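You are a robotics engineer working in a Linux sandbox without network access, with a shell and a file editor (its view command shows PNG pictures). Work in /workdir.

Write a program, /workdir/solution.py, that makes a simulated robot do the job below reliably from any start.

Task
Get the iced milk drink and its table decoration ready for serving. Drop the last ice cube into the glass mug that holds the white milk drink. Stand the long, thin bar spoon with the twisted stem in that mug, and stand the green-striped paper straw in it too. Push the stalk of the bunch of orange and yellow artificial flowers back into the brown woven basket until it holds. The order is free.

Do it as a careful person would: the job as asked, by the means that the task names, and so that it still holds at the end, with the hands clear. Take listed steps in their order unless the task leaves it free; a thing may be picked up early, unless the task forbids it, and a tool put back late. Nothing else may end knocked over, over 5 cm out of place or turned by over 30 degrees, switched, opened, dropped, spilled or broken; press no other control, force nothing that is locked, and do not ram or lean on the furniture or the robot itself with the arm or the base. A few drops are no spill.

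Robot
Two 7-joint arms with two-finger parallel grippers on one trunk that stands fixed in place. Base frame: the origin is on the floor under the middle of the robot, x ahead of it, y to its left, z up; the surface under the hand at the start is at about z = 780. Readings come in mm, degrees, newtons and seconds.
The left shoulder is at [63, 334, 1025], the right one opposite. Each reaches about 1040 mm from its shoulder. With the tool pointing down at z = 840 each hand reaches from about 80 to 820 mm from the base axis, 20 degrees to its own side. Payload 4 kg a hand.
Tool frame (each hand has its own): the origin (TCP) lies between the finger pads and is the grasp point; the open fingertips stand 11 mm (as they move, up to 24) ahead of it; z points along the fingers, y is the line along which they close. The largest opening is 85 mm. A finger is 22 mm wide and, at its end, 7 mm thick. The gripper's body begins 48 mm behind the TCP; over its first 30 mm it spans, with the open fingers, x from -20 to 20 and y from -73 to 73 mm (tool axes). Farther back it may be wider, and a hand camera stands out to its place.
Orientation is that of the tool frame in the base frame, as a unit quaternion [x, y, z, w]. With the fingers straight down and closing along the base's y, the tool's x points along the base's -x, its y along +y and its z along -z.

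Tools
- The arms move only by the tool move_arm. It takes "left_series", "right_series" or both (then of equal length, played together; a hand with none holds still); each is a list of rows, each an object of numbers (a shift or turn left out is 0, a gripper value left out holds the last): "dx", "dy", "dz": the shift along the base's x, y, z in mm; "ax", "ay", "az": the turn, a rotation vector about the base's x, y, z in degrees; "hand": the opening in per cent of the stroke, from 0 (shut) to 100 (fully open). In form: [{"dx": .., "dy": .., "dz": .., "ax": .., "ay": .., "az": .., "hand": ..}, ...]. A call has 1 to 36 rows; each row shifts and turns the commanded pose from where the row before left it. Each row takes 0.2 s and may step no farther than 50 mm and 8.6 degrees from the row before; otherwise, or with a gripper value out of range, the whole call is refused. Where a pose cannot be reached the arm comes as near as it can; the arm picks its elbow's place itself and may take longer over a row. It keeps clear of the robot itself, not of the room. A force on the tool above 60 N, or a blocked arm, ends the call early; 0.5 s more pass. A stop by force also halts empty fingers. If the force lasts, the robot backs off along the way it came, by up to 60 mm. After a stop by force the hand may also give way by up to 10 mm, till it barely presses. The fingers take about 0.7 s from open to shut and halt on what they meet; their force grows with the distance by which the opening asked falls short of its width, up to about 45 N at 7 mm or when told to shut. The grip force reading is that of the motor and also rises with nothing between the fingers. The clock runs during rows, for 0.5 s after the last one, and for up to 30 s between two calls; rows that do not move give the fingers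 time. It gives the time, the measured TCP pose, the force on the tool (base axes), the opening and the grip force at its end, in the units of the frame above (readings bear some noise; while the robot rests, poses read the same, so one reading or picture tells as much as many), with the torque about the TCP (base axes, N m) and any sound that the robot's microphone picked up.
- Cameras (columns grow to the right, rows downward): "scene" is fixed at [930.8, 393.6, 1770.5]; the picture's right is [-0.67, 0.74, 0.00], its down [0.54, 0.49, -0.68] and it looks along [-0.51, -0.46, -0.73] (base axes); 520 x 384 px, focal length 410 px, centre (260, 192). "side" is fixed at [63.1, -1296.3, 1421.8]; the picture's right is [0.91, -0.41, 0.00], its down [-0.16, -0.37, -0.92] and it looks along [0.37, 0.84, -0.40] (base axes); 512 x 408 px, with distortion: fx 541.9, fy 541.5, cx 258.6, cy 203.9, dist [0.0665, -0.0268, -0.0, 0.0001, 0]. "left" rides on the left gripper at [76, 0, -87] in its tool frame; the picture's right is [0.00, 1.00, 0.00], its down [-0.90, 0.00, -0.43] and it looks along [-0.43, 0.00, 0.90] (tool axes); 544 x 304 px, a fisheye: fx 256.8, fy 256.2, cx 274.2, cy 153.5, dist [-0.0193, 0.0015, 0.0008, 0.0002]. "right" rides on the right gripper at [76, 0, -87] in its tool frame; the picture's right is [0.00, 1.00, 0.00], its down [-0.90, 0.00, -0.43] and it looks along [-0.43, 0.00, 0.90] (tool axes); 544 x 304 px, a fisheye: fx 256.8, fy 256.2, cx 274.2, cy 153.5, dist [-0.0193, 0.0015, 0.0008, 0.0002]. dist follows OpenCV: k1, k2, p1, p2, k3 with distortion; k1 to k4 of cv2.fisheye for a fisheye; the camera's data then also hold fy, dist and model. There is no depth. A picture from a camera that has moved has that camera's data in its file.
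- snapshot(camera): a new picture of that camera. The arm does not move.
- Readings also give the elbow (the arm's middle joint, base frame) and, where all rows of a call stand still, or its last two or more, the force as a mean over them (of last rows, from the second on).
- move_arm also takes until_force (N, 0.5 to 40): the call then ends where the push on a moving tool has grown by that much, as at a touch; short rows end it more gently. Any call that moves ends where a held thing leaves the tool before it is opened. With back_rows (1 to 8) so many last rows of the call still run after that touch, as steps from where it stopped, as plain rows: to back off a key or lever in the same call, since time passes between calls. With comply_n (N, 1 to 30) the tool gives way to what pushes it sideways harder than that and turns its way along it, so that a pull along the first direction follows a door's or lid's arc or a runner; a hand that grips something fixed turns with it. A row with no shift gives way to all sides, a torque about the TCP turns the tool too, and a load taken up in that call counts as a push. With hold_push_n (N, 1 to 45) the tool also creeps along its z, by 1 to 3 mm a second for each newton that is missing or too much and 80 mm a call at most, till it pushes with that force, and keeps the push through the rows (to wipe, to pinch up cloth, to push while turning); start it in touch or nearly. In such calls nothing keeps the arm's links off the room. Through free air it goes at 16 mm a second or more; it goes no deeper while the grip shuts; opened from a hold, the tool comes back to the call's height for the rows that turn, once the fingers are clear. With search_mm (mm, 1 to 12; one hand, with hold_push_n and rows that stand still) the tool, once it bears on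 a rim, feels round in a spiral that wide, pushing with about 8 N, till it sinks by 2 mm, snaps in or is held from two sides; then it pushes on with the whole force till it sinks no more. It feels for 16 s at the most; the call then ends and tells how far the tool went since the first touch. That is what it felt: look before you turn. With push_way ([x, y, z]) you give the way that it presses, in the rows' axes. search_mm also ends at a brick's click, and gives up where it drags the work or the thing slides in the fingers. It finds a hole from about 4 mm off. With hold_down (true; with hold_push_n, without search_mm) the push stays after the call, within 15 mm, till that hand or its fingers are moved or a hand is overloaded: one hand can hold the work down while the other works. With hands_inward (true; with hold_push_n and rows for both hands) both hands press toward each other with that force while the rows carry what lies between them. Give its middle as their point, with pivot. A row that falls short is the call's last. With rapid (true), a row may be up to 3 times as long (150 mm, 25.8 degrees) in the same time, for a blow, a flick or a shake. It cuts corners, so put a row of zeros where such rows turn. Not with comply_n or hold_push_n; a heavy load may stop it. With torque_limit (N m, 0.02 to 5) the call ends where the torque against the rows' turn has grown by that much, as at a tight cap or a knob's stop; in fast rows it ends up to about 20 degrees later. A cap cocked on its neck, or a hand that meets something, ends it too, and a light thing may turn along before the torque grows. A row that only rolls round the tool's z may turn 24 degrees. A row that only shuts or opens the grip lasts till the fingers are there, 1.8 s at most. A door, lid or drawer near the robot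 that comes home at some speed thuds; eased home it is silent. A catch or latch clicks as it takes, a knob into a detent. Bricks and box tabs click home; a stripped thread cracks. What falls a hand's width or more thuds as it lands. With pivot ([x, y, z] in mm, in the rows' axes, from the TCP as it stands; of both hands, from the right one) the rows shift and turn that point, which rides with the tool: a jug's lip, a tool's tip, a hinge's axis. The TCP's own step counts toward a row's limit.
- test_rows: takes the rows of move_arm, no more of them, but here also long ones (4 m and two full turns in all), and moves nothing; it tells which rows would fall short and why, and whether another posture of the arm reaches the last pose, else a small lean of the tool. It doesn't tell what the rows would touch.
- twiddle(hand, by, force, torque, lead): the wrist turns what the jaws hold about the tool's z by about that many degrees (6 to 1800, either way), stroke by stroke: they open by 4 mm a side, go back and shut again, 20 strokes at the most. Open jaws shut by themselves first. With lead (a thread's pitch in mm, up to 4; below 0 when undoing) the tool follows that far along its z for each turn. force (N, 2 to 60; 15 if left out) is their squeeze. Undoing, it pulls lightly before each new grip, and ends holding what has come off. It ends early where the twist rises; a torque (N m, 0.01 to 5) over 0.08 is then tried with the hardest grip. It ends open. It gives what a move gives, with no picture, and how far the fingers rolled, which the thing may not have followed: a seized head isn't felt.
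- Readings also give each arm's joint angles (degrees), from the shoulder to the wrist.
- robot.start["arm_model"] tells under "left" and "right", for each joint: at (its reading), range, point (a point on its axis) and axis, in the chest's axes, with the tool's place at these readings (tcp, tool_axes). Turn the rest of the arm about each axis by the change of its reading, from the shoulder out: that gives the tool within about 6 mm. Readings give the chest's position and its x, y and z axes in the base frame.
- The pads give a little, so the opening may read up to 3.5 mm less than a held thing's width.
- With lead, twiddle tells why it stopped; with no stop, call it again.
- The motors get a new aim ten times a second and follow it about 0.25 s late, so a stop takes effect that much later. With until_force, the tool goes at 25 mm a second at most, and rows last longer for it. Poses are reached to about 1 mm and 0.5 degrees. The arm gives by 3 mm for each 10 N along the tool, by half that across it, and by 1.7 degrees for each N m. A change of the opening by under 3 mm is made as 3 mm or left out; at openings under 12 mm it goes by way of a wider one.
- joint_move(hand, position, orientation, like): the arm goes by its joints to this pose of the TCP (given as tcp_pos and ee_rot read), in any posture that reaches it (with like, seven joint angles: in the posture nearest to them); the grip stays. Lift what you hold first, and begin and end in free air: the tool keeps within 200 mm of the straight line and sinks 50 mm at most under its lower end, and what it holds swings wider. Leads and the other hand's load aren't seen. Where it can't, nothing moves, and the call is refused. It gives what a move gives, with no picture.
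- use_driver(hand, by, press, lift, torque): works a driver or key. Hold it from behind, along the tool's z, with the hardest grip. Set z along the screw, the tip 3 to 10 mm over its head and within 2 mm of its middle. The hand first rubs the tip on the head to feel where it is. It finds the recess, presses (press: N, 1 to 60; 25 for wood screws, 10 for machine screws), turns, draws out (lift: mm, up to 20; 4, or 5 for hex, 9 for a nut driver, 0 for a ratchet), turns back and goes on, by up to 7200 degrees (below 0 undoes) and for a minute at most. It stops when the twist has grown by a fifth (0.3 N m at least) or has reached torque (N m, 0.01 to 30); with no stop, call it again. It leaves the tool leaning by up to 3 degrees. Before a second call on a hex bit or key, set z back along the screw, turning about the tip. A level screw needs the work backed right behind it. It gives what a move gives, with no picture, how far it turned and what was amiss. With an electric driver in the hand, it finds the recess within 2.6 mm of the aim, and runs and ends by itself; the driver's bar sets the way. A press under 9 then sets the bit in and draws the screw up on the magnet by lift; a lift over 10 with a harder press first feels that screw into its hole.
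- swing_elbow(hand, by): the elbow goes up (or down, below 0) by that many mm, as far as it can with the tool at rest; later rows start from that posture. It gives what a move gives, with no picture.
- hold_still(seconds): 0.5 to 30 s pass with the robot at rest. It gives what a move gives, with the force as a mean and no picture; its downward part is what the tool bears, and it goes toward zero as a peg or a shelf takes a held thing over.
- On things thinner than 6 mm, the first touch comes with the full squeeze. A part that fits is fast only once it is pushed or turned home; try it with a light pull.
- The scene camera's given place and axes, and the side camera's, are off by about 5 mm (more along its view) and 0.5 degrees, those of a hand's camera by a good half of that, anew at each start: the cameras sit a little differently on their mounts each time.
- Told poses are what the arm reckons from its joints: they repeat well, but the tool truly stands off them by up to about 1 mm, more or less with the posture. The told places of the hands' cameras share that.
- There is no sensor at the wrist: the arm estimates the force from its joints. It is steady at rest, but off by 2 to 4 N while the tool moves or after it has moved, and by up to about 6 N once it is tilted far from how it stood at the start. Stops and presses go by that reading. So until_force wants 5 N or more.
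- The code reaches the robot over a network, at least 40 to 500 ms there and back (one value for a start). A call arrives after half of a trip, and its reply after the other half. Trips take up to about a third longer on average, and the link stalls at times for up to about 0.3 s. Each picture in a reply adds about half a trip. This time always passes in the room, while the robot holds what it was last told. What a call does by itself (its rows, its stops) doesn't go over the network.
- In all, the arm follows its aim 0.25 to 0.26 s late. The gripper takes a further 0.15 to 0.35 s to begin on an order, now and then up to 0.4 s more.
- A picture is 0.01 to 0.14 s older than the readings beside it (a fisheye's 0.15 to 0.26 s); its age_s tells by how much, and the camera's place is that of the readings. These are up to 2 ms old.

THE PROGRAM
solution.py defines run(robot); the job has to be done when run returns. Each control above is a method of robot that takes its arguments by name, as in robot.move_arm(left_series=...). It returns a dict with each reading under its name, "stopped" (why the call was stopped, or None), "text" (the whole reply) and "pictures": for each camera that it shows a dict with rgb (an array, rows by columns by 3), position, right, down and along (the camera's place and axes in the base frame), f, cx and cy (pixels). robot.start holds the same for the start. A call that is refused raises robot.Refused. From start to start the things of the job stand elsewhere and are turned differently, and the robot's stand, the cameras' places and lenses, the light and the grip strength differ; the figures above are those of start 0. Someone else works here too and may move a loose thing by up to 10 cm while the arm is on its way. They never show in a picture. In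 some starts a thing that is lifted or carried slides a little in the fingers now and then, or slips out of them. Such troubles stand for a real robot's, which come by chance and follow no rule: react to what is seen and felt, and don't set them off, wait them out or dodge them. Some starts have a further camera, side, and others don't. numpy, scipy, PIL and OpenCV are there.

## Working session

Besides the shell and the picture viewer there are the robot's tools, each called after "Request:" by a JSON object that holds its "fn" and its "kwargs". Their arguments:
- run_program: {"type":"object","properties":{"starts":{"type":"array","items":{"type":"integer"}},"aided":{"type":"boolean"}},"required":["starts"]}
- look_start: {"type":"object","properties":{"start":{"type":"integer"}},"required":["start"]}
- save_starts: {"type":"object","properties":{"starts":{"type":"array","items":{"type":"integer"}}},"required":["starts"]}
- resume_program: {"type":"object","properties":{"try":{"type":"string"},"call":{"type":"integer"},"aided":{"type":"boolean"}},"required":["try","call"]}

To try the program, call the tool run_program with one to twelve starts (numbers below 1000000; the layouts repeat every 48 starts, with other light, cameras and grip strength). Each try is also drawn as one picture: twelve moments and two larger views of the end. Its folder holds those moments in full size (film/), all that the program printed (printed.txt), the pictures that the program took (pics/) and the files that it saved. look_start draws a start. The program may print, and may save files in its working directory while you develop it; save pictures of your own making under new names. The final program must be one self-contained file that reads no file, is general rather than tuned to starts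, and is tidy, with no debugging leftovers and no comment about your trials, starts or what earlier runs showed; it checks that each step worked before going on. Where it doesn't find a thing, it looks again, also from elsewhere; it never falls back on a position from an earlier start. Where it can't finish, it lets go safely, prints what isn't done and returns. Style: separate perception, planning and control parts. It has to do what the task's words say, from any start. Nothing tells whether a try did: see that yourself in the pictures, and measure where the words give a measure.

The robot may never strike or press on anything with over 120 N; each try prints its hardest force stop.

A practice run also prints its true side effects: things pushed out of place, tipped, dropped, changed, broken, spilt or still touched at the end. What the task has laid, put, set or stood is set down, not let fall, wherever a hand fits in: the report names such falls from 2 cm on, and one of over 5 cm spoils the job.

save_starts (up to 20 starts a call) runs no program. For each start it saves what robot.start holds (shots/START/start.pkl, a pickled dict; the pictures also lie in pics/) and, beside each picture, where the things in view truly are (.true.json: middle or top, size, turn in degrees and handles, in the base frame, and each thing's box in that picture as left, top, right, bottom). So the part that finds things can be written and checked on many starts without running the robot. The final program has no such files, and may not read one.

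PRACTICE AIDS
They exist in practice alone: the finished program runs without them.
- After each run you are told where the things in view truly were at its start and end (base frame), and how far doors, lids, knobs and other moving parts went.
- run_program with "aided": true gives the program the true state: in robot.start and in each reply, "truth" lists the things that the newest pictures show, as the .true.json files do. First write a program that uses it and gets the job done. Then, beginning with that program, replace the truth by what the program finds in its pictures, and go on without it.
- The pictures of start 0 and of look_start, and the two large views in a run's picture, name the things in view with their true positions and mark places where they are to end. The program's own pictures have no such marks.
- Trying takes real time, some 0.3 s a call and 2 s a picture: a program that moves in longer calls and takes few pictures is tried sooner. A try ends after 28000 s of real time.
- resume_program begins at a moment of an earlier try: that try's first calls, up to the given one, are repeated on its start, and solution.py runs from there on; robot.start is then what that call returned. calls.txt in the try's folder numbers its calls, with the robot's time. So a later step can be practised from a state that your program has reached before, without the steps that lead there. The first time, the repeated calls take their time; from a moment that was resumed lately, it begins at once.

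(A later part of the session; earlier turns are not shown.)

```bash
cd /workdir && cat src/c_task.py && cat src/d_control.py
```

```text
@dataclass
class Hold:
    """How a part is taken: the opening on the way in, the widths that tell it is held, its depth along the fingers,
    and whether a look from close by improves the aim (blooms right before the lens do not)."""
    opening: float
    widths: tuple
    depth: float
    look_closely: bool = True


HOLDS = {"ice": Hold(38, (18, 36), 14), "bunch": Hold(22, (5, 12), 19, False), "crown": Hold(44, (15, 26), 17),
         "spoon": Hold(28, (2, 9), 21.3), "straw": Hold(28, (3.5, 8), 21.3)}
STICK_HOLD, STICK_LEAN = {"straw": 168.0, "spoon": 212.0}, 22.0
STALK_HOLD, STALK_SLANT, STALK_LEAN = 39.0, 15.0, 10.0
LIFT = 200.0


def side_of(hand):
    return 1 if hand == "left" else -1


def shape_of(name, pose):
    """Balls that cover a thing."""
    if name == "mug":
        balls = np.array([[0, 0, -35, 57], [0, 0, -95, 57]], float)
    elif name == "basket":
        balls = np.column_stack([ring(25, 0, 8), np.full(8, 32)])
    elif name == "bunch":
        balls = BLOOMS + [0, 0, 0, 3]
    elif name in STICK_LENGTH:
        balls = rod_balls([0, 0, 0], [0, 0, STICK_LENGTH[name]], 8)
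        balls[:, 3] += stands(pose) * balls[:, 2] / 20
    else:
        balls = np.array([[0, 0, 0, 15]], float)
    return carried(balls, pose)


def rest_poses(hand):
    place = np.array([330, 500 * side_of(hand), TABLE + 370])
    return [(0, [Pose(place, frame(-UP, heading(azimuth)))]) for azimuth in range(0, 360, 90)]


def survey_poses(hand):
    """Poses from which one hand's camera sees its half of the table, each turned another way."""
    side = side_of(hand)
    spots = [(430, 380, 450, 75), (760, 260, 450, 0), (430, 160, 450, -75), (450, 290, 310, 180)]
    eyes = [(np.array([x, y * side, TABLE + height]), heading(top * side)) for x, y, height, top in spots]
    return [Pose.looking(eye, eye - UP, top) for eye, top in eyes]


def search_spots(last_seen):
    """Where to look for a thing: where it was last, then all over the table, the nearest spots first."""
    spots = list(Sheet(WORKTOP[0] + 130, WORKTOP[1] - 200, 220).at(TABLE).reshape(-1, 3))
    if last_seen is None:
        return spots
    return [at_height(last_seen, TABLE)] + sorted(spots, key=lambda spot: norm(spot - last_seen))


def watch_poses(target, azimuths, rises, distance, rolls=(0, 90, 180, 270)):
    """Options that aim a hand's camera at the target; the first of the rises is the best."""
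    options = []
    for azimuth, rise, roll in itertools.product(azimuths, rises, rolls):
        out = heading(azimuth, rise)
        pose = Pose.looking(target + out * distance, target, turn(out, roll) @ heading(azimuth, rise + 90))
        options.append((abs(rise - rises[0]), [pose]))
    return options


def ice_grasps(ice):
    """Options (hover, near, grip, lifted) that take the cube by two faces, best by those away from the bowl's wall."""
    options = []
    for quarter, tilt, top in itertools.product(range(4), (0, 12, 24, 34), (1, -1)):
        azimuth = azimuth_of(ice.R[:, 0]) + 90 * quarter
        R = frame(heading(azimuth, tilt - 90), top * heading(azimuth))
        grip = Pose.placing([0, 0, HOLDS["ice"].depth], ice.p + UP * (3 + tilt / 12), R)
        near = grip.shifted(-grip.z * 60)
        options.append((tilt + 150 * (quarter % 2), [near.shifted(UP * 135), near, grip, grip.shifted(UP * LIFT)]))
    return options


def ice_drops(held, mug):
    """Options (hover, release) that hold the cube a little below the mug's rim."""
    options = []
    for azimuth, tilt in itertools.product(range(0, 360, 30), (0, 8, -8)):
        R = frame(heading(azimuth, tilt - 90), heading(azimuth))
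        options.append((2 * abs(tilt), [Pose.placing(held.p, mug.p + UP * height, R) for height in (85, -25)]))
    return options


def reversed_stick(name, stick):
    return Pose(stick.to_room([0, 0, STICK_LENGTH[name]]), stick.R * [1, -1, -1])


def stick_grasps(name, stick):
    """Options (hover, near, grip, lifted) that pinch a lying stick near its upper end."""
    options = []
    for end in [stick] + ([reversed_stick(name, stick)] if name == "straw" else []):
        spot = end.to_room([0, 0, STICK_HOLD[name]])
        for top, tilt, roll in itertools.product((1, -1), (0, 10, -10), (0, 5, -5)):
            R = frame(-UP, top * end.z) @ turn([0, 1, 0], tilt) @ turn([1, 0, 0], roll)
            grip = Pose.placing([0, 0, HOLDS[name].depth], spot + UP * (abs(tilt) / 6 + abs(roll) / 12), R)
            options.append((35 * (1 - top) + 12 * abs(tilt) + 10 * abs(roll),
                            [grip.shifted(UP * height) for height in (LIFT, 55, 0, LIFT)]))
    return options


def leaning(held, azimuth, lean):
    """The tool's orientation that lets a held rod lean so far to azimuth, away from the hand."""
    return frame(heading(azimuth, 90 - lean), heading(azimuth)) @ frame(held.z, UP).T


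def stick_entry(mug, held, azimuth, neighbour):
    """Poses (hover, in the mouth, on the bottom, back, away) that stand a held stick in the mug, leaning to azimuth.
    It passes above a neighbour that already stands there, on the side of that one's foot."""
    ahead, aside = heading(azimuth), heading(azimuth + 90)
    aside = aside * (-14 * np.sign(neighbour.z @ aside) if neighbour else 0)
    feet = [mug.p + aside / 2 - ahead * 5 + UP * 45, mug.p + aside - ahead * 14 - UP * 45,
            at_height(mug.p + aside - ahead * 22, MUG_FLOOR + 1)]
    poses = [Pose.placing(held.p, foot, leaning(held, azimuth, STICK_LEAN)) for foot in feet]
    back = poses[-1].shifted(-poses[-1].z * 75)
    return poses + [back, Pose(at_height(back.p, TABLE + 340), back.R)]


def stick_entries(mug, held, shoulder, neighbour):
    """Options that let a first stick lean well to one side of the arm, and a second one across the first."""
    options = []
    for azimuth in range(-180, 180, 12):
        if neighbour:
            cost = 2 * abs(angle_between(heading(azimuth), at_height(neighbour.z, 0)) - 75)
        else:
            cost = angle_between(heading(azimuth), heading(azimuth_of(mug.p - shoulder) + 45))
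        if cost < 100:
            options.append((cost, stick_entry(mug, held, azimuth, neighbour)))
    return options


def stalk_grasps(bunch):
    """Options (hover, near, grip, lifted) that take the stalk crosswise, with the camera toward the blooms: best
    where the hand is clear of them, and the camera sees past them to the stalk's tip."""
    options = []
    for around in range(-180, 180, 10):
        out = heading(around)
        R = frame(-turn(np.cross(out, UP), STALK_SLANT) @ out, UP)
        grip = Pose.placing([0, 0, HOLDS["bunch"].depth], UP * STALK_HOLD, R)
        near = grip.shifted(43 * out - 25 * UP)
        hand = clearance(carried(hand_balls(HOLDS["bunch"].opening), grip), BLOOMS)
        sight = clearance(rod_balls(grip.to_room(CAMERA_AT), out * 10, 0), BLOOMS)
        grip, near = bunch * grip, bunch * near
        if grip.z[2] < -0.45:
            cost = 12 * max(0, 5 - hand) + 20 * np.clip(10 - sight, 0, 5) + 20 * (1 + grip.z[2])
            options.append((cost, [near.shifted(UP * 160), near, grip, grip.shifted(UP * LIFT)]))
    return options


def stalk_entry(hole, held, azimuth, ahead, height, lean=STALK_LEAN):
    """The pose that holds the stalk, leaning to azimuth, with its tip so far ahead of and above the hole."""
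    return Pose.placing(held.p, hole + heading(azimuth) * ahead + UP * height, leaning(held, azimuth, lean))


def stalk_entries(held, shoulder, basket):
    """Options (hover, close, in) that bring the stalk to the basket, leaning away from the arm."""
    toward = azimuth_of(basket.p - shoulder)
    return [(4 * abs(extra + 20), [stalk_entry(basket.p, held, toward + extra, ahead, height)
                                   for ahead, height in ((-20, 125), (8, 24), (3, -10))])
            for extra in range(-40, 41, 5)]


def crown_grasps(bunch):
    """Options (hover, near, pinch) that take the topmost berry ball of a bunch that stands: best from above, with
    the lower corners of the fingers clear of the blooms beside it."""
    hold, options = HOLDS["crown"], []
    corners = np.array([(x, y * side, 20, 3) for x in (-8, 8) for y in (13, 19, 26) for side in (1, -1)])
    beside = carried(np.array([(42, -14, 116, 9), (14, 11, 120, 13)]), bunch)
    for azimuth, pitch in itertools.product(range(-180, 180, 12), (88, 70, 55, 45, 36)):
        R = frame(heading(azimuth, -pitch), heading(azimuth, 90 - pitch))
        pinch = Pose.placing([-3 * R[2, 0], 0, hold.depth], bunch.to_room(CROWN), R)
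        cramped = max(0, 6 - clearance(carried(corners, pinch), beside))
        options.append(((88 - pitch) / 2 + 6 * cramped,
                        [pinch.shifted(-pinch.z * 90 + UP * 25), pinch.shifted(-pinch.z * 50), pinch]))
    return options


def put_backs(name, origin, held):
    """Options (hover, slant, down, back, away) that set a held thing down where it was taken from. They come in
    slantwise from its far end, so that the table turns it back if it has swung down between the pads."""
    middle, options = middle_of(name, origin), []
    for yaw in range(-180, 180, 30) if name == "bunch" else (0,):
        down = (origin.turned(turn(UP, yaw), middle) * held.inverse()).shifted(UP)
        far = 0.6 * at_height(middle - down.p, 0)
        back = down.shifted(-down.z * 60 - 0.7 * far)
        if down.z[2] < -0.3:
            options.append((abs(yaw), [down.shifted(UP * LIFT + far), down.shifted(UP * 55 + far), down, back,
                                       back.shifted(UP * 140)]))
    return options


# ======================================================================================
# Control
# ======================================================================================

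class Robot:
    """Moves the arms and the fingers, takes pictures and keeps the latest readings."""

    STROKE = 85.0

    def __init__(self, robot):
        self.robot = robot
        self.reading = robot.start
        self.planner = Planner(robot.start)
        self.aim = {hand: self.pose(hand) for hand in HANDS}
        self.sounds = ""
        self.mounting = {hand: Mounting() for hand in HANDS}

    def pose(self, hand):
        rotation = Rotation.from_quat(self.reading[hand + "_ee_rot"]).as_matrix()
        return Pose(np.array(self.reading[hand + "_tcp_pos"]), rotation)

    def joints(self, hand):
        return np.array(self.reading[hand + "_joint angles"])

    def width(self, hand):
        return self.reading[hand + "_width"]

    def squeeze(self, hand):
        return self.reading[hand + "_grip_force"]

    def push(self, hand):
        """The force with which the hand presses down."""
        return self.reading[hand + "_wrist_force"][2]

    def holds(self, hand, hold):
        return hold.widths[0] < self.width(hand) < hold.widths[1] and self.squeeze(hand) > 1.5

    def settle(self):
        self.reading = self.robot.hold_still(seconds=0.5)

    def view(self, hand, tag=""):
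        self.settle()
        reply = self.robot.snapshot(camera=hand)
        view = View(reply["pictures"][hand], self.pose(hand), self.width(hand), self.mounting[hand])
        record(self, view, reply, hand, tag)  # DEV
        return view

    def take(self, hand, reply):
        """Keeps the readings of a call that moved a hand; gives the reason if it was stopped."""
        self.reading = reply
        self.sounds += "".join(line for line in reply["text"].splitlines() if line.startswith("heard"))
        if reply["stopped"]:
            self.aim[hand] = self.pose(hand)
        return reply["stopped"]

    def send(self, hand, rows, **options):
        reply = self.robot.move_arm(**{hand + "_series": rows}, **options)
        trace("rows", hand, len(rows), options, reply)  # DEV
        return self.take(hand, reply)

    def feel(self, hand, *goals, step=30.0, **options):
        """Leads the tool through the poses by rows; gives the reason if it was stopped."""
        poses = [self.aim[hand]]
        for goal in goals:
            poses += poses[-1].steps_to(goal, step, min(8.0, step / 3))
        rows = []
        for a, b in zip(poses, poses[1:]):
            values = np.concatenate([b.p - a.p, Rotation.from_matrix(b.R @ a.R.T).as_rotvec(degrees=True)])
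            rows.append(dict(zip(("dx", "dy", "dz", "ax", "ay", "az"), map(float, values))))
        for first in range(0, len(rows), 36):
            stopped = self.send(hand, rows[first:first + 36], **options)
            if stopped:
                return stopped
        self.aim[hand] = poses[-1]
        return None

    def move(self, hand, *goals, **options):
        """Leads the tool through the poses by rows, where nothing should be in its way."""
        stopped = self.feel(hand, *goals, **options)
        if stopped:
            raise Trouble(f"the {hand} hand was {stopped}")
        if norm(self.pose(hand).p - self.aim[hand].p) > 18:
            raise Trouble(f"the {hand} hand falls short of where it is sent")

    def leave(self, hand, *goals, step=15.0):
        """Leads the tool out of a narrow place, and goes on if a thing slips from it on the way."""
        for goal in goals:
            if self.feel(hand, goal, step=step):
                self.feel(hand, goal, step=step)

    @contextmanager
    def venture(self, hand, *way_out):
        """However the block ends, the hand leaves by these poses."""
        try:
            yield
        finally:
            self.leave(hand, *way_out)

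    def grip(self, hand, opening):
        rows = [{"hand": float(np.clip(100 * opening / self.STROKE, 0, 100))}]
        if self.send(hand, rows):
            self.send(hand, rows)

    def grip_gently(self, hand, width):
        """Takes a thin-walled thing. The fingers land up to a millimetre off what is asked, so they are asked for
        just under its width, and anew until they bear on it."""
        for under in np.linspace(0.3, 0.7, 14):
            self.grip(hand, width - under)
            if self.squeeze(hand) >= 3.5:
                return
            self.grip(hand, width + 8)

    def hop(self, hand, q):
        """Goes to a nearby posture by the joints, or by rows where that is refused; tells whether it got there."""
        goal = self.planner.arms[hand].pose(q)
        try:
            reply = self.robot.joint_move(hand=hand, position=goal.p.tolist(), like=q.tolist(),
                                          orientation=Rotation.from_matrix(goal.R).as_quat().tolist())
        except self.robot.Refused:
            trace("refused")  # DEV
            self.move(hand, goal)
        else:
            trace("hop", hand, "", "", reply)  # DEV
            self.aim[hand] = goal
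            if self.take(hand, reply):
                raise Trouble(f"the {hand} hand was {reply['stopped']}")
        return np.abs(self.joints(hand) - q).max() < 20 and norm(self.pose(hand).p - goal.p) < 10

    def travel(self, hand, options, things, target, loads):
        """Cruises to the first pose of the best option that can be reached, and gives that option's poses."""
        other = other_hand(hand)
        other_arm = self.planner.whole_arm(other, self.joints(other), self.width(other), loads.get(other, NOTHING))
        room = Room(other_arm, things, target, loads.get(hand, NOTHING), self.width(hand))
        for tries in (600, 1200, 2400):
            ranked = self.planner.choose(hand, self.joints(hand), options, room, tries)
            trace("ranked", hand, len(options), [(int(i), round(c)) for i, _, c in ranked[:4]])  # DEV
            for index, posture, _ in ranked[:5]:
                path = self.planner.route(hand, self.joints(hand), posture, room)
                if path is None:
                    continue
                if all(self.hop(hand, q) for q in self.planner.hops(hand, path)):
                    return options[index][1]
                break
        raise Unreachable(f"the {hand} arm finds no way to where it is needed")
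```

```bash
cd /workdir && cat src/e_job.py
```

```text
@dataclass
class Burden:
    """A thing in a hand: its name, the way it is held, its pose in the hand now and when the fingers shut on it."""
    name: str
    hold: Hold
    pose: Pose
    first_pose: Pose
    first_view: View = None


def is_slight(change, point, limit):
    """Whether a change of pose shifts a point by less than the limit, and turns it little."""
    return norm(change.to_room(point) - point) < limit and Rotation.from_matrix(change.R).magnitude() < math.radians(15)


class Worker:
    """Knows where the things are and which hand holds what; looks for things, takes them up and sets them down."""

    def __init__(self, robot):
        self.bot = Robot(robot)
        self.places = {}
        self.last_seen = {}
        self.origins = {}
        self.burdens = {}

    def travel(self, hand, options, target=None, extra=NOTHING):
        """Takes the hand to the first pose of the best option; the later poses may come close to the target."""
        shapes = {name: shape_of(name, pose) for name, pose in self.places.items()}
        shape = shapes.pop(target, NOTHING)
        loads = {h: shape_of(b.name, b.pose) for h, b in self.burdens.items() if b.name not in self.places}
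        return self.bot.travel(hand, options, np.vstack([extra, *shapes.values()]), shape, loads)

    def rest(self, hand):
        options = rest_poses(hand)
        if norm(self.bot.pose(hand).p - options[0][1][0].p) > 20:
            self.travel(hand, options)

    def survey(self):
        """Looks over the whole table with both hands' cameras, calibrates these and notes what they show."""
        for hand in HANDS:
            self.bot.grip(hand, Robot.STROKE)
            self.rest(hand)
        views = {hand: [] for hand in HANDS}
        for hand in HANDS:
            for pose in survey_poses(hand):
                with suppress(Unreachable):
                    self.travel(hand, [(0, [pose])])
                    views[hand].append(self.bot.view(hand, "survey"))
            self.rest(hand)
            calibrate(views[hand])
        for name in FINDERS:
            self.note(name, views["left"] + views["right"])

    def note(self, name, views, around=None):
        """Looks for a thing in the views, where it was or else around a spot, and notes and gives its pose."""
        expected = self.places.get(name)
        self.forget(name)
        found = FINDERS[name](views, middle_of(name, expected) if expected else around, expected)
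        judged(name, views, found)  # DEV
        if found:
            self.places[name] = found
        return found

    def forget(self, name):
        if name in self.places:
            self.last_seen[name] = middle_of(name, self.places.pop(name))

    def look(self, hand, name, tag=""):
        """Finds a thing anew from where the hand is; gives how it has moved since."""
        before = self.places[name]
        if not self.note(name, [self.bot.view(hand, tag + " " + name)]):
            raise Trouble(f"the {name} is not seen where it was")
        return self.places[name] * before.inverse()

    def views_of(self, spot, distance, rises=(70, 80, 60)):
        """Two views of a spot from different sides, by the empty hand that is nearest to it."""
        hand = min(HANDS, key=lambda h: (h in self.burdens, norm(spot - self.bot.planner.arms[h].shoulder)))
        self.rest(other_hand(hand))
        self.bot.grip(hand, Robot.STROKE)
        views, azimuths = [], np.arange(0, 360, 45) + self.bot.planner.random.uniform(0, 45)
        with suppress(Unreachable):
            for _ in range(2):
                self.travel(hand, watch_poses(spot, azimuths, rises, distance))
                views.append(self.bot.view(hand, "inspect"))
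                azimuths = azimuth_of(views[0].eye.p - spot) + np.arange(90, 271, 30)
        return views

    def whereabouts(self, name):
        """The pose of a thing; if that is not known, the table is searched for it."""
        for spot in search_spots(self.last_seen.get(name)):
            if name not in self.places:
                views = self.views_of(spot + UP * 90, 300)
                if views:
                    self.note(name, views, spot)
        if name not in self.places:
            raise Missing(f"the {name} is nowhere to be seen")
        return self.places[name]

    def approach(self, hand, name, options_for, opening=None):
        """Takes the hand to the first pose of an option, following the thing, and gives the option's poses."""
        for _ in range(4):
            options = options_for(self.whereabouts(name))
            if opening:
                self.bot.grip(hand, opening)
            poses = self.travel(hand, options, name)
            change = self.look(hand, name, "hover")
            if is_slight(change, poses[-1].p, 20):
                return [change * pose for pose in poses]
        raise Trouble(f"the {name} does not stay in one place")

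    def seize(self, hand, name, hold, options_for):
        """Shuts the fingers on a thing and gives the pose in which they did; else the hand backs out again."""
        bot = self.bot
        hover, near, grip, *_ = self.approach(hand, name, options_for, hold.opening)
        way_out = [hover]
        try:
            bot.move(hand, hover, near, step=25)
            before, change = self.places[name], self.look(hand, name, "near")
            if not is_slight(change, grip.p, 12):
                raise Trouble(f"the {name} has been moved")
            if hold.look_closely:
                near, grip = change * near, change * grip
            else:
                self.places[name] = before
            way_out = [near, hover]
            bot.move(hand, near)
            if bot.feel(hand, grip, step=5, until_force=12) and norm(bot.pose(hand).p - grip.p) > 3:
                raise Trouble(f"the fingers meet something on their way to the {name}")
            bot.view(hand, "at " + name)  # DEV
            if name == "straw":
                bot.grip_gently(hand, STRAW_WIDTH)
            else:
                bot.grip(hand, 0)
            if not bot.holds(hand, hold):
                raise Trouble(f"the fingers stand at {bot.width(hand):.0f} mm and do not hold the {name}")
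        except Trouble:
            bot.grip(hand, hold.opening)
            bot.leave(hand, *way_out)
            raise
        return grip

    def pick(self, hand, name, options_for):
        """Takes a thing up, unless the hand has it already."""
        if hand not in self.burdens:
            self.whereabouts(name)
            self.rest(other_hand(hand))
            grip = self.seize(hand, name, HOLDS[name], options_for)
            origin = self.places.pop(name)
            if name == "straw" and origin.to_tool(grip.p)[2] < STICK_LENGTH[name] / 2:
                origin = reversed_stick(name, origin)
            self.origins[name], held = origin, grip.inverse() * origin
            self.burdens[hand] = Burden(name, HOLDS[name], held, held, self.bot.view(hand, "shut " + name))
            self.bot.leave(hand, grip.shifted(UP * LIFT), step=12)
            self.bot.view(hand, "up " + name)  # DEV
        self.make_sure(hand)

    def make_sure(self, hand):
        if not self.bot.holds(hand, self.burdens[hand].hold):
            raise Trouble(f"the {self.burdens[hand].name} has slipped out of the {hand} hand")

    def let_go(self, hand, opening):
        burden = self.burdens.pop(hand)
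        self.last_seen[burden.name] = middle_of(burden.name, self.bot.pose(hand) * burden.pose)
        self.bot.grip(hand, opening)

    def take_stock(self):
        """Finds out which hand has lost what it held."""
        self.bot.settle()
        for hand, burden in list(self.burdens.items()):
            if not self.bot.holds(hand, burden.hold):
                self.let_go(hand, burden.hold.opening)

    def put_back(self):
        """Sets what the hands hold down where it was taken from."""
        bot = self.bot
        for hand, burden in list(self.burdens.items()):
            self.rest(other_hand(hand))
            options = put_backs(burden.name, self.origins[burden.name], burden.first_pose)
            _, slant, down, back, away = self.travel(hand, options)
            with bot.venture(hand, back, away):
                bot.feel(hand, slant, step=12, until_force=12) or bot.feel(hand, down, step=5, until_force=12)
                bot.view(hand, "put back")  # DEV
                self.let_go(hand, burden.hold.opening)


# ======================================================================================
# The job
# ======================================================================================

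class Job(Worker):
    """Carries out the four steps, checks each, and tries again where one has failed."""

    ATTEMPTS = 7
    STEPS = {"ice": "drop the ice cube into the mug", "bunch": "push the flowers into the basket",
             "spoon": "stand the bar spoon in the mug", "straw": "stand the straw in the mug"}

    def __init__(self, robot):
        super().__init__(robot)
        self.done = set()
        self.pressed_home = False

    def run(self):
        try:
            self.survey()
            for name in self.STEPS:
                self.carry_out(name)
            for hand in HANDS:
                self.rest(hand)
        except Trouble as trouble:
            print(f"Giving up: {trouble}")
        undone = [text for name, text in self.STEPS.items() if name not in self.done]
        print("Not done: " + "; ".join(undone) if undone else "The drink and its decoration are ready.")

    def carry_out(self, name):
        """Tries a step till its thing is seen where it belongs. The hands are empty afterwards."""
        step = {"ice": self.serve_ice, "bunch": self.plant_bunch}.get(name, partial(self.stand_stick, name))
        try:
            for _ in range(self.ATTEMPTS):
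                self.attempt(name, step)
                self.attempt(name, partial(self.check, name))
                if name in self.done:
                    return
        except Missing as missing:
            print(f"{name}: {missing}")
        self.put_back()

    def attempt(self, name, action):
        try:
            action()
        except Missing:
            raise
        except Trouble as trouble:
            print(f"{name}: {trouble}")
            trace("TROUBLE", trouble)  # DEV
            self.take_stock()

    def check(self, name):
        """Once a thing has left the hands and is not known to lie on the table, looks whether it is in its place."""
        place = self.places.get(name)
        if self.burdens or (place and (name == "ice" or not stands(place))):
            return
        if name != "bunch":
            if any(self.is_in_mug(name) for _ in range(2)):
                self.done.add(name)
            else:
                self.forget(name)
        elif place and self.is_in_basket():
            self.done.add(name)

    def inspect_mug(self, distance=330):
        """Finds the mug anew, and the sticks that have been stood in it; gives the views that show them."""
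        views = self.views_of(self.whereabouts("mug").p, distance)
        if not (views and self.note("mug", views)):
            raise Trouble("the mug is not seen where it was")
        for name in self.done.intersection(STICK_LENGTH):
            self.note_standing(name, views)
        return views

    def note_standing(self, name, views):
        found = standing_stick(name, views, self.places["mug"], self.places.get(name))
        judged(name, views, found)  # DEV
        if found:
            self.places[name] = found
        return found

    def is_in_mug(self, name):
        if name == "ice":
            return floating_ice(self.inspect_mug(240), self.places["mug"])
        return self.note_standing(name, self.inspect_mug())

    def is_in_basket(self):
        """Whether the bunch has been pressed home, and stands upright and deep in the foam."""
        views = self.views_of(self.places["bunch"].to_room(BUNCH_MIDDLE), 280, (55, 65, 75))
        bunch = views and self.note("bunch", views)
        return bunch and self.pressed_home and bunch.p[2] < FOAM_LEVEL - 30 and angle_between(bunch.z, UP) < 10

    # The ice cube ---------------------------------------------------------------------------

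    def serve_ice(self, hand="right"):
        bot = self.bot
        self.pick(hand, "ice", ice_grasps)
        self.whereabouts("mug")
        self.rest(other_hand(hand))
        hover, release = self.approach(hand, "mug", partial(ice_drops, self.burdens[hand].pose))
        with bot.venture(hand, hover):
            bot.move(hand, hover)
            bot.move(hand, release, step=5, until_force=8)
            bot.view(hand, "release ice")  # DEV
            self.let_go(hand, bot.width(hand) + 9)

    # The spoon and the straw ----------------------------------------------------------------

    def stand_stick(self, name, hand="right", watcher="left"):
        """One hand holds the stick over the mug; the other one's camera tells how the two stand to each other."""
        bot = self.bot
        self.pick(hand, name, partial(stick_grasps, name))
        hover, mouth, bottom, back, away = self.aim_stick(hand, watcher)
        try:
            bot.move(hand, hover, step=15)
            bot.move(hand, mouth, step=5, until_force=6)
            self.confirm_mug(bot.view(watcher, "mouth " + name))
            bot.feel(hand, bottom, step=5, until_force=5)
            self.make_sure(hand)
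            if bot.pose(hand).p[2] > bottom.p[2] + 30:
                raise Trouble(f"the {name} is stopped above the mug's bottom")
        except Trouble:
            bot.leave(hand, hover)
            raise
        bot.view(watcher, "bottom " + name)  # DEV
        self.places[name] = bot.pose(hand) * self.burdens[hand].pose
        self.let_go(hand, 40)
        bot.view(watcher, "released " + name)  # DEV
        bot.leave(hand, back, away)
        bot.view(watcher, "left " + name)  # DEV

    def aim_stick(self, hand, watcher):
        """Brings the held stick over the mug and finds how it sits in the fingers; gives the poses that stand it."""
        bot, burden = self.bot, self.burdens[hand]
        for _ in range(3):
            if "mug" not in self.places:
                self.inspect_mug()
            neighbour = next((self.places[name] for name in self.done.intersection(STICK_LENGTH)), None)
            self.rest(watcher)
            options = stick_entries(self.places["mug"], burden.pose, bot.planner.arms[hand].shoulder, neighbour)
            poses = self.travel(hand, options, "mug")
            expected = poses[0] * burden.pose
            seen = self.watch_stick(hand, watcher, poses)
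            self.make_sure(hand)
            if not seen:
                self.put_back()
                raise Trouble(f"the {burden.name} is not seen in the {hand} hand")
            burden.pose = bot.pose(hand).inverse() * seen
            if angle_between(seen.z, expected.z) < 8:
                return stick_entry(self.places["mug"], burden.pose, azimuth_of(expected.z), neighbour)
        raise Trouble(f"the {burden.name} keeps turning between the fingers")

    def watch_stick(self, hand, watcher, poses):
        """Looks at the mug and the held stick from the side, clear of the hand's poses; gives the stick's pose."""
        bot, burden = self.bot, self.burdens[hand]
        swept = np.vstack([carried(hand_balls(burden.hold.opening) + [0, 0, 0, 15], pose) for pose in poses])
        bot.grip(watcher, Robot.STROKE)
        for sides, rises in (((90, 75, 105), (45, 35, 55)), ((55, 125), (55, 45, 35)), ((70, 110), (30, 40, 60))):
            azimuths = [azimuth_of(poses[0].z) + sign * side for sign in (1, -1) for side in sides]
            options = watch_poses(self.places["mug"].p + UP * 50, azimuths, rises, 320, (0, 90, 270))
            with suppress(Unreachable):
                self.travel(watcher, options, extra=swept)
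                view = bot.view(watcher, "watch " + burden.name)
                self.confirm_mug(view)
                seen = held_stick(burden.name, view, bot.pose(hand) * burden.pose, STICK_HOLD[burden.name])
                judged(burden.name, [view], seen)  # DEV
                if seen:
                    return seen
        return None

    def confirm_mug(self, view):
        before = self.places["mug"]
        if not self.note("mug", [view]) or norm(self.places["mug"].p - before.p) > 15:
            self.forget("mug")
            raise Trouble("the mug is not seen where it was")

    # The bunch ------------------------------------------------------------------------------

    def plant_bunch(self, holder="left", presser="right"):
        """One hand sets the stalk's tip into the hole. Its fingers cannot follow the stalk past the basket's rim,
        so the other hand takes the bunch over at the top and presses it home."""
        bot = self.bot
        self.put_back()
        if stands(self.whereabouts("bunch")):
            self.rest(holder)
            self.take_crown(presser)
            self.press_home(presser)
            return
        self.pick(holder, "bunch", stalk_grasps)
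        self.confirm_hold(holder, bot.view(holder, "held bunch"))
        hover, hole = self.aim_stalk(holder, presser)
        try:
            self.thread_stalk(holder, hole)
            self.take_crown(presser)
        except Trouble:
            self.forget("bunch")
            self.rest(presser)
            bot.leave(holder, bot.aim[holder].shifted(UP * 30), hover)
            raise
        self.let_go(holder, HOLDS["bunch"].opening)
        back = bot.aim[holder].shifted(-bot.aim[holder].z * 140)
        bot.leave(holder, back)
        bot.view(holder, "backed")  # DEV
        with bot.venture(holder, back.shifted(UP * 140)):
            self.press_home(presser)

    def confirm_hold(self, hand, view):
        self.make_sure(hand)
        if not sits_as_before(self.burdens[hand].first_view, view):
            raise Trouble("the bunch has turned between the fingers")

    def aim_stalk(self, hand, helper):
        """Brings the stalk over the basket; gives the hand's pose there and the hole's."""
        bot, held = self.bot, self.burdens[hand].pose
        inspected = False
        for _ in range(4):
            basket = self.whereabouts("basket")
            self.rest(helper)
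            hover = self.travel(hand, stalk_entries(held, bot.planner.arms[hand].shoulder, basket), "basket")[0]
            view = bot.view(hand, "hover hole")
            self.confirm_hold(hand, view)
            hole = hole_in_slit(view, basket)
            judged("basket", [view], hole)  # DEV
            if hole or inspected:
                return hover, hole or basket
            found = self.note("basket", self.views_of(basket.p, 300))
            inspected = found and norm(found.p - basket.p) < 8
        raise Trouble("the basket does not stay in one place")

    def thread_stalk(self, hand, hole):
        """Sets the leaning stalk's tip on the near edge of the hole and slides it forward, so that it drops in.
        If it does not, it slides back, as it has dragged the light basket along, and starts from another spot."""
        bot, held = self.bot, self.burdens[hand].pose
        azimuth = azimuth_of((bot.aim[hand] * held).z)

        def entry(ahead, height, lean=STALK_LEAN):
            return stalk_entry(hole.p, held, azimuth, ahead, height, lean)

        bot.move(hand, entry(0, 45), step=15)
        for start in (-3.5, 1, -8, 5.5, -12.5):
            bot.move(hand, entry(8, 24), step=8, until_force=10)
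            view = bot.view(hand, "slit 15")
            self.confirm_hold(hand, view)
            seen = hole_in_slit(view, hole)
            judged("basket", [view], seen)  # DEV
            hole = self.places["basket"] = seen or hole
            bot.move(hand, entry(start, 6), step=6)
            bot.move(hand, entry(start, -4), step=2)
            bot.move(hand, entry(start + 7, -4), step=1)
            bot.move(hand, entry(start + 6, -9), step=2)
            bot.view(hand, "entered")  # DEV
            bot.settle()
            trace("short", round(bot.pose(hand).p[2] - bot.aim[hand].p[2], 1), bot.reading["left_wrist_force"])  # DEV
            if bot.pose(hand).p[2] < bot.aim[hand].p[2] + 3.5:
                bot.move(hand, entry(start + 6, -5.5, 4), step=3)
                bot.view(hand, "handover")  # DEV
                self.places["bunch"] = bot.pose(hand) * held
                return
            bot.move(hand, entry(start + 6, -4), entry(start, -4), entry(start, 8), step=2)
        raise Trouble("the stalk does not find the hole")

    def take_crown(self, hand):
        """Pinches the topmost berry ball of the bunch whose stalk is in the hole."""
        bunch = self.places["bunch"]
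        for tries_left in (2, 1, 0):
            try:
                pinch = self.seize(hand, "bunch", HOLDS["crown"], crown_grasps)
            except Trouble as trouble:
                if not tries_left or isinstance(trouble, Unreachable):
                    raise
                print(f"bunch: {trouble}")
                self.places["bunch"] = bunch
            else:
                self.bot.view(hand, "shut crown")  # DEV
                held = pinch.inverse() * self.places.pop("bunch")
                self.burdens[hand] = Burden("bunch", HOLDS["crown"], held, held)
                return

    def press_home(self, hand):
        """Sets the bunch upright, lets the stalk slide down the hole and presses till it snaps in."""
        bot, held = self.bot, self.burdens[hand].pose
        bunch = bot.aim[hand] * held
        upright = bot.aim[hand].turned(swing(bunch.z, UP), bunch.p)
        home = upright.shifted(UP * (FOAM_LEVEL - 40 - bunch.p[2]))
        bot.feel(hand, upright, step=5) or bot.feel(hand, home.shifted(-UP * 10), step=5, until_force=8)
        trace("slid to", round(bot.pose(hand).p[2] - home.p[2], 1))  # DEV
        if bot.holds(hand, HOLDS["crown"]) and bot.pose(hand).p[2] > home.p[2] + 22:
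            bot.leave(hand, upright.shifted(UP * 140))
            raise Trouble("the stalk does not slide down the hole")
        for _ in range(7):
            self.pressed_home = "snap" in bot.sounds or bot.push(hand) > 48
            if self.pressed_home or not bot.holds(hand, HOLDS["crown"]):
                break
            bot.feel(hand, bot.aim[hand].shifted(-UP * 10), step=3)
        trace("pressed to", round(bot.pose(hand).p[2] - home.p[2], 1), self.pressed_home, bot.push(hand))  # DEV
        bot.leave(hand, bot.pose(hand).shifted(UP), step=10)
        self.places["bunch"] = home * held
        self.let_go(hand, HOLDS["crown"].opening - 10)
        back = bot.aim[hand].shifted(-bot.aim[hand].z * 60)
        bot.leave(hand, back, back.shifted(UP * 80), step=10)


def run(robot):
    try:  # DEV
        Job(robot).run()
    finally:  # DEV
        save_log()  # DEV
```

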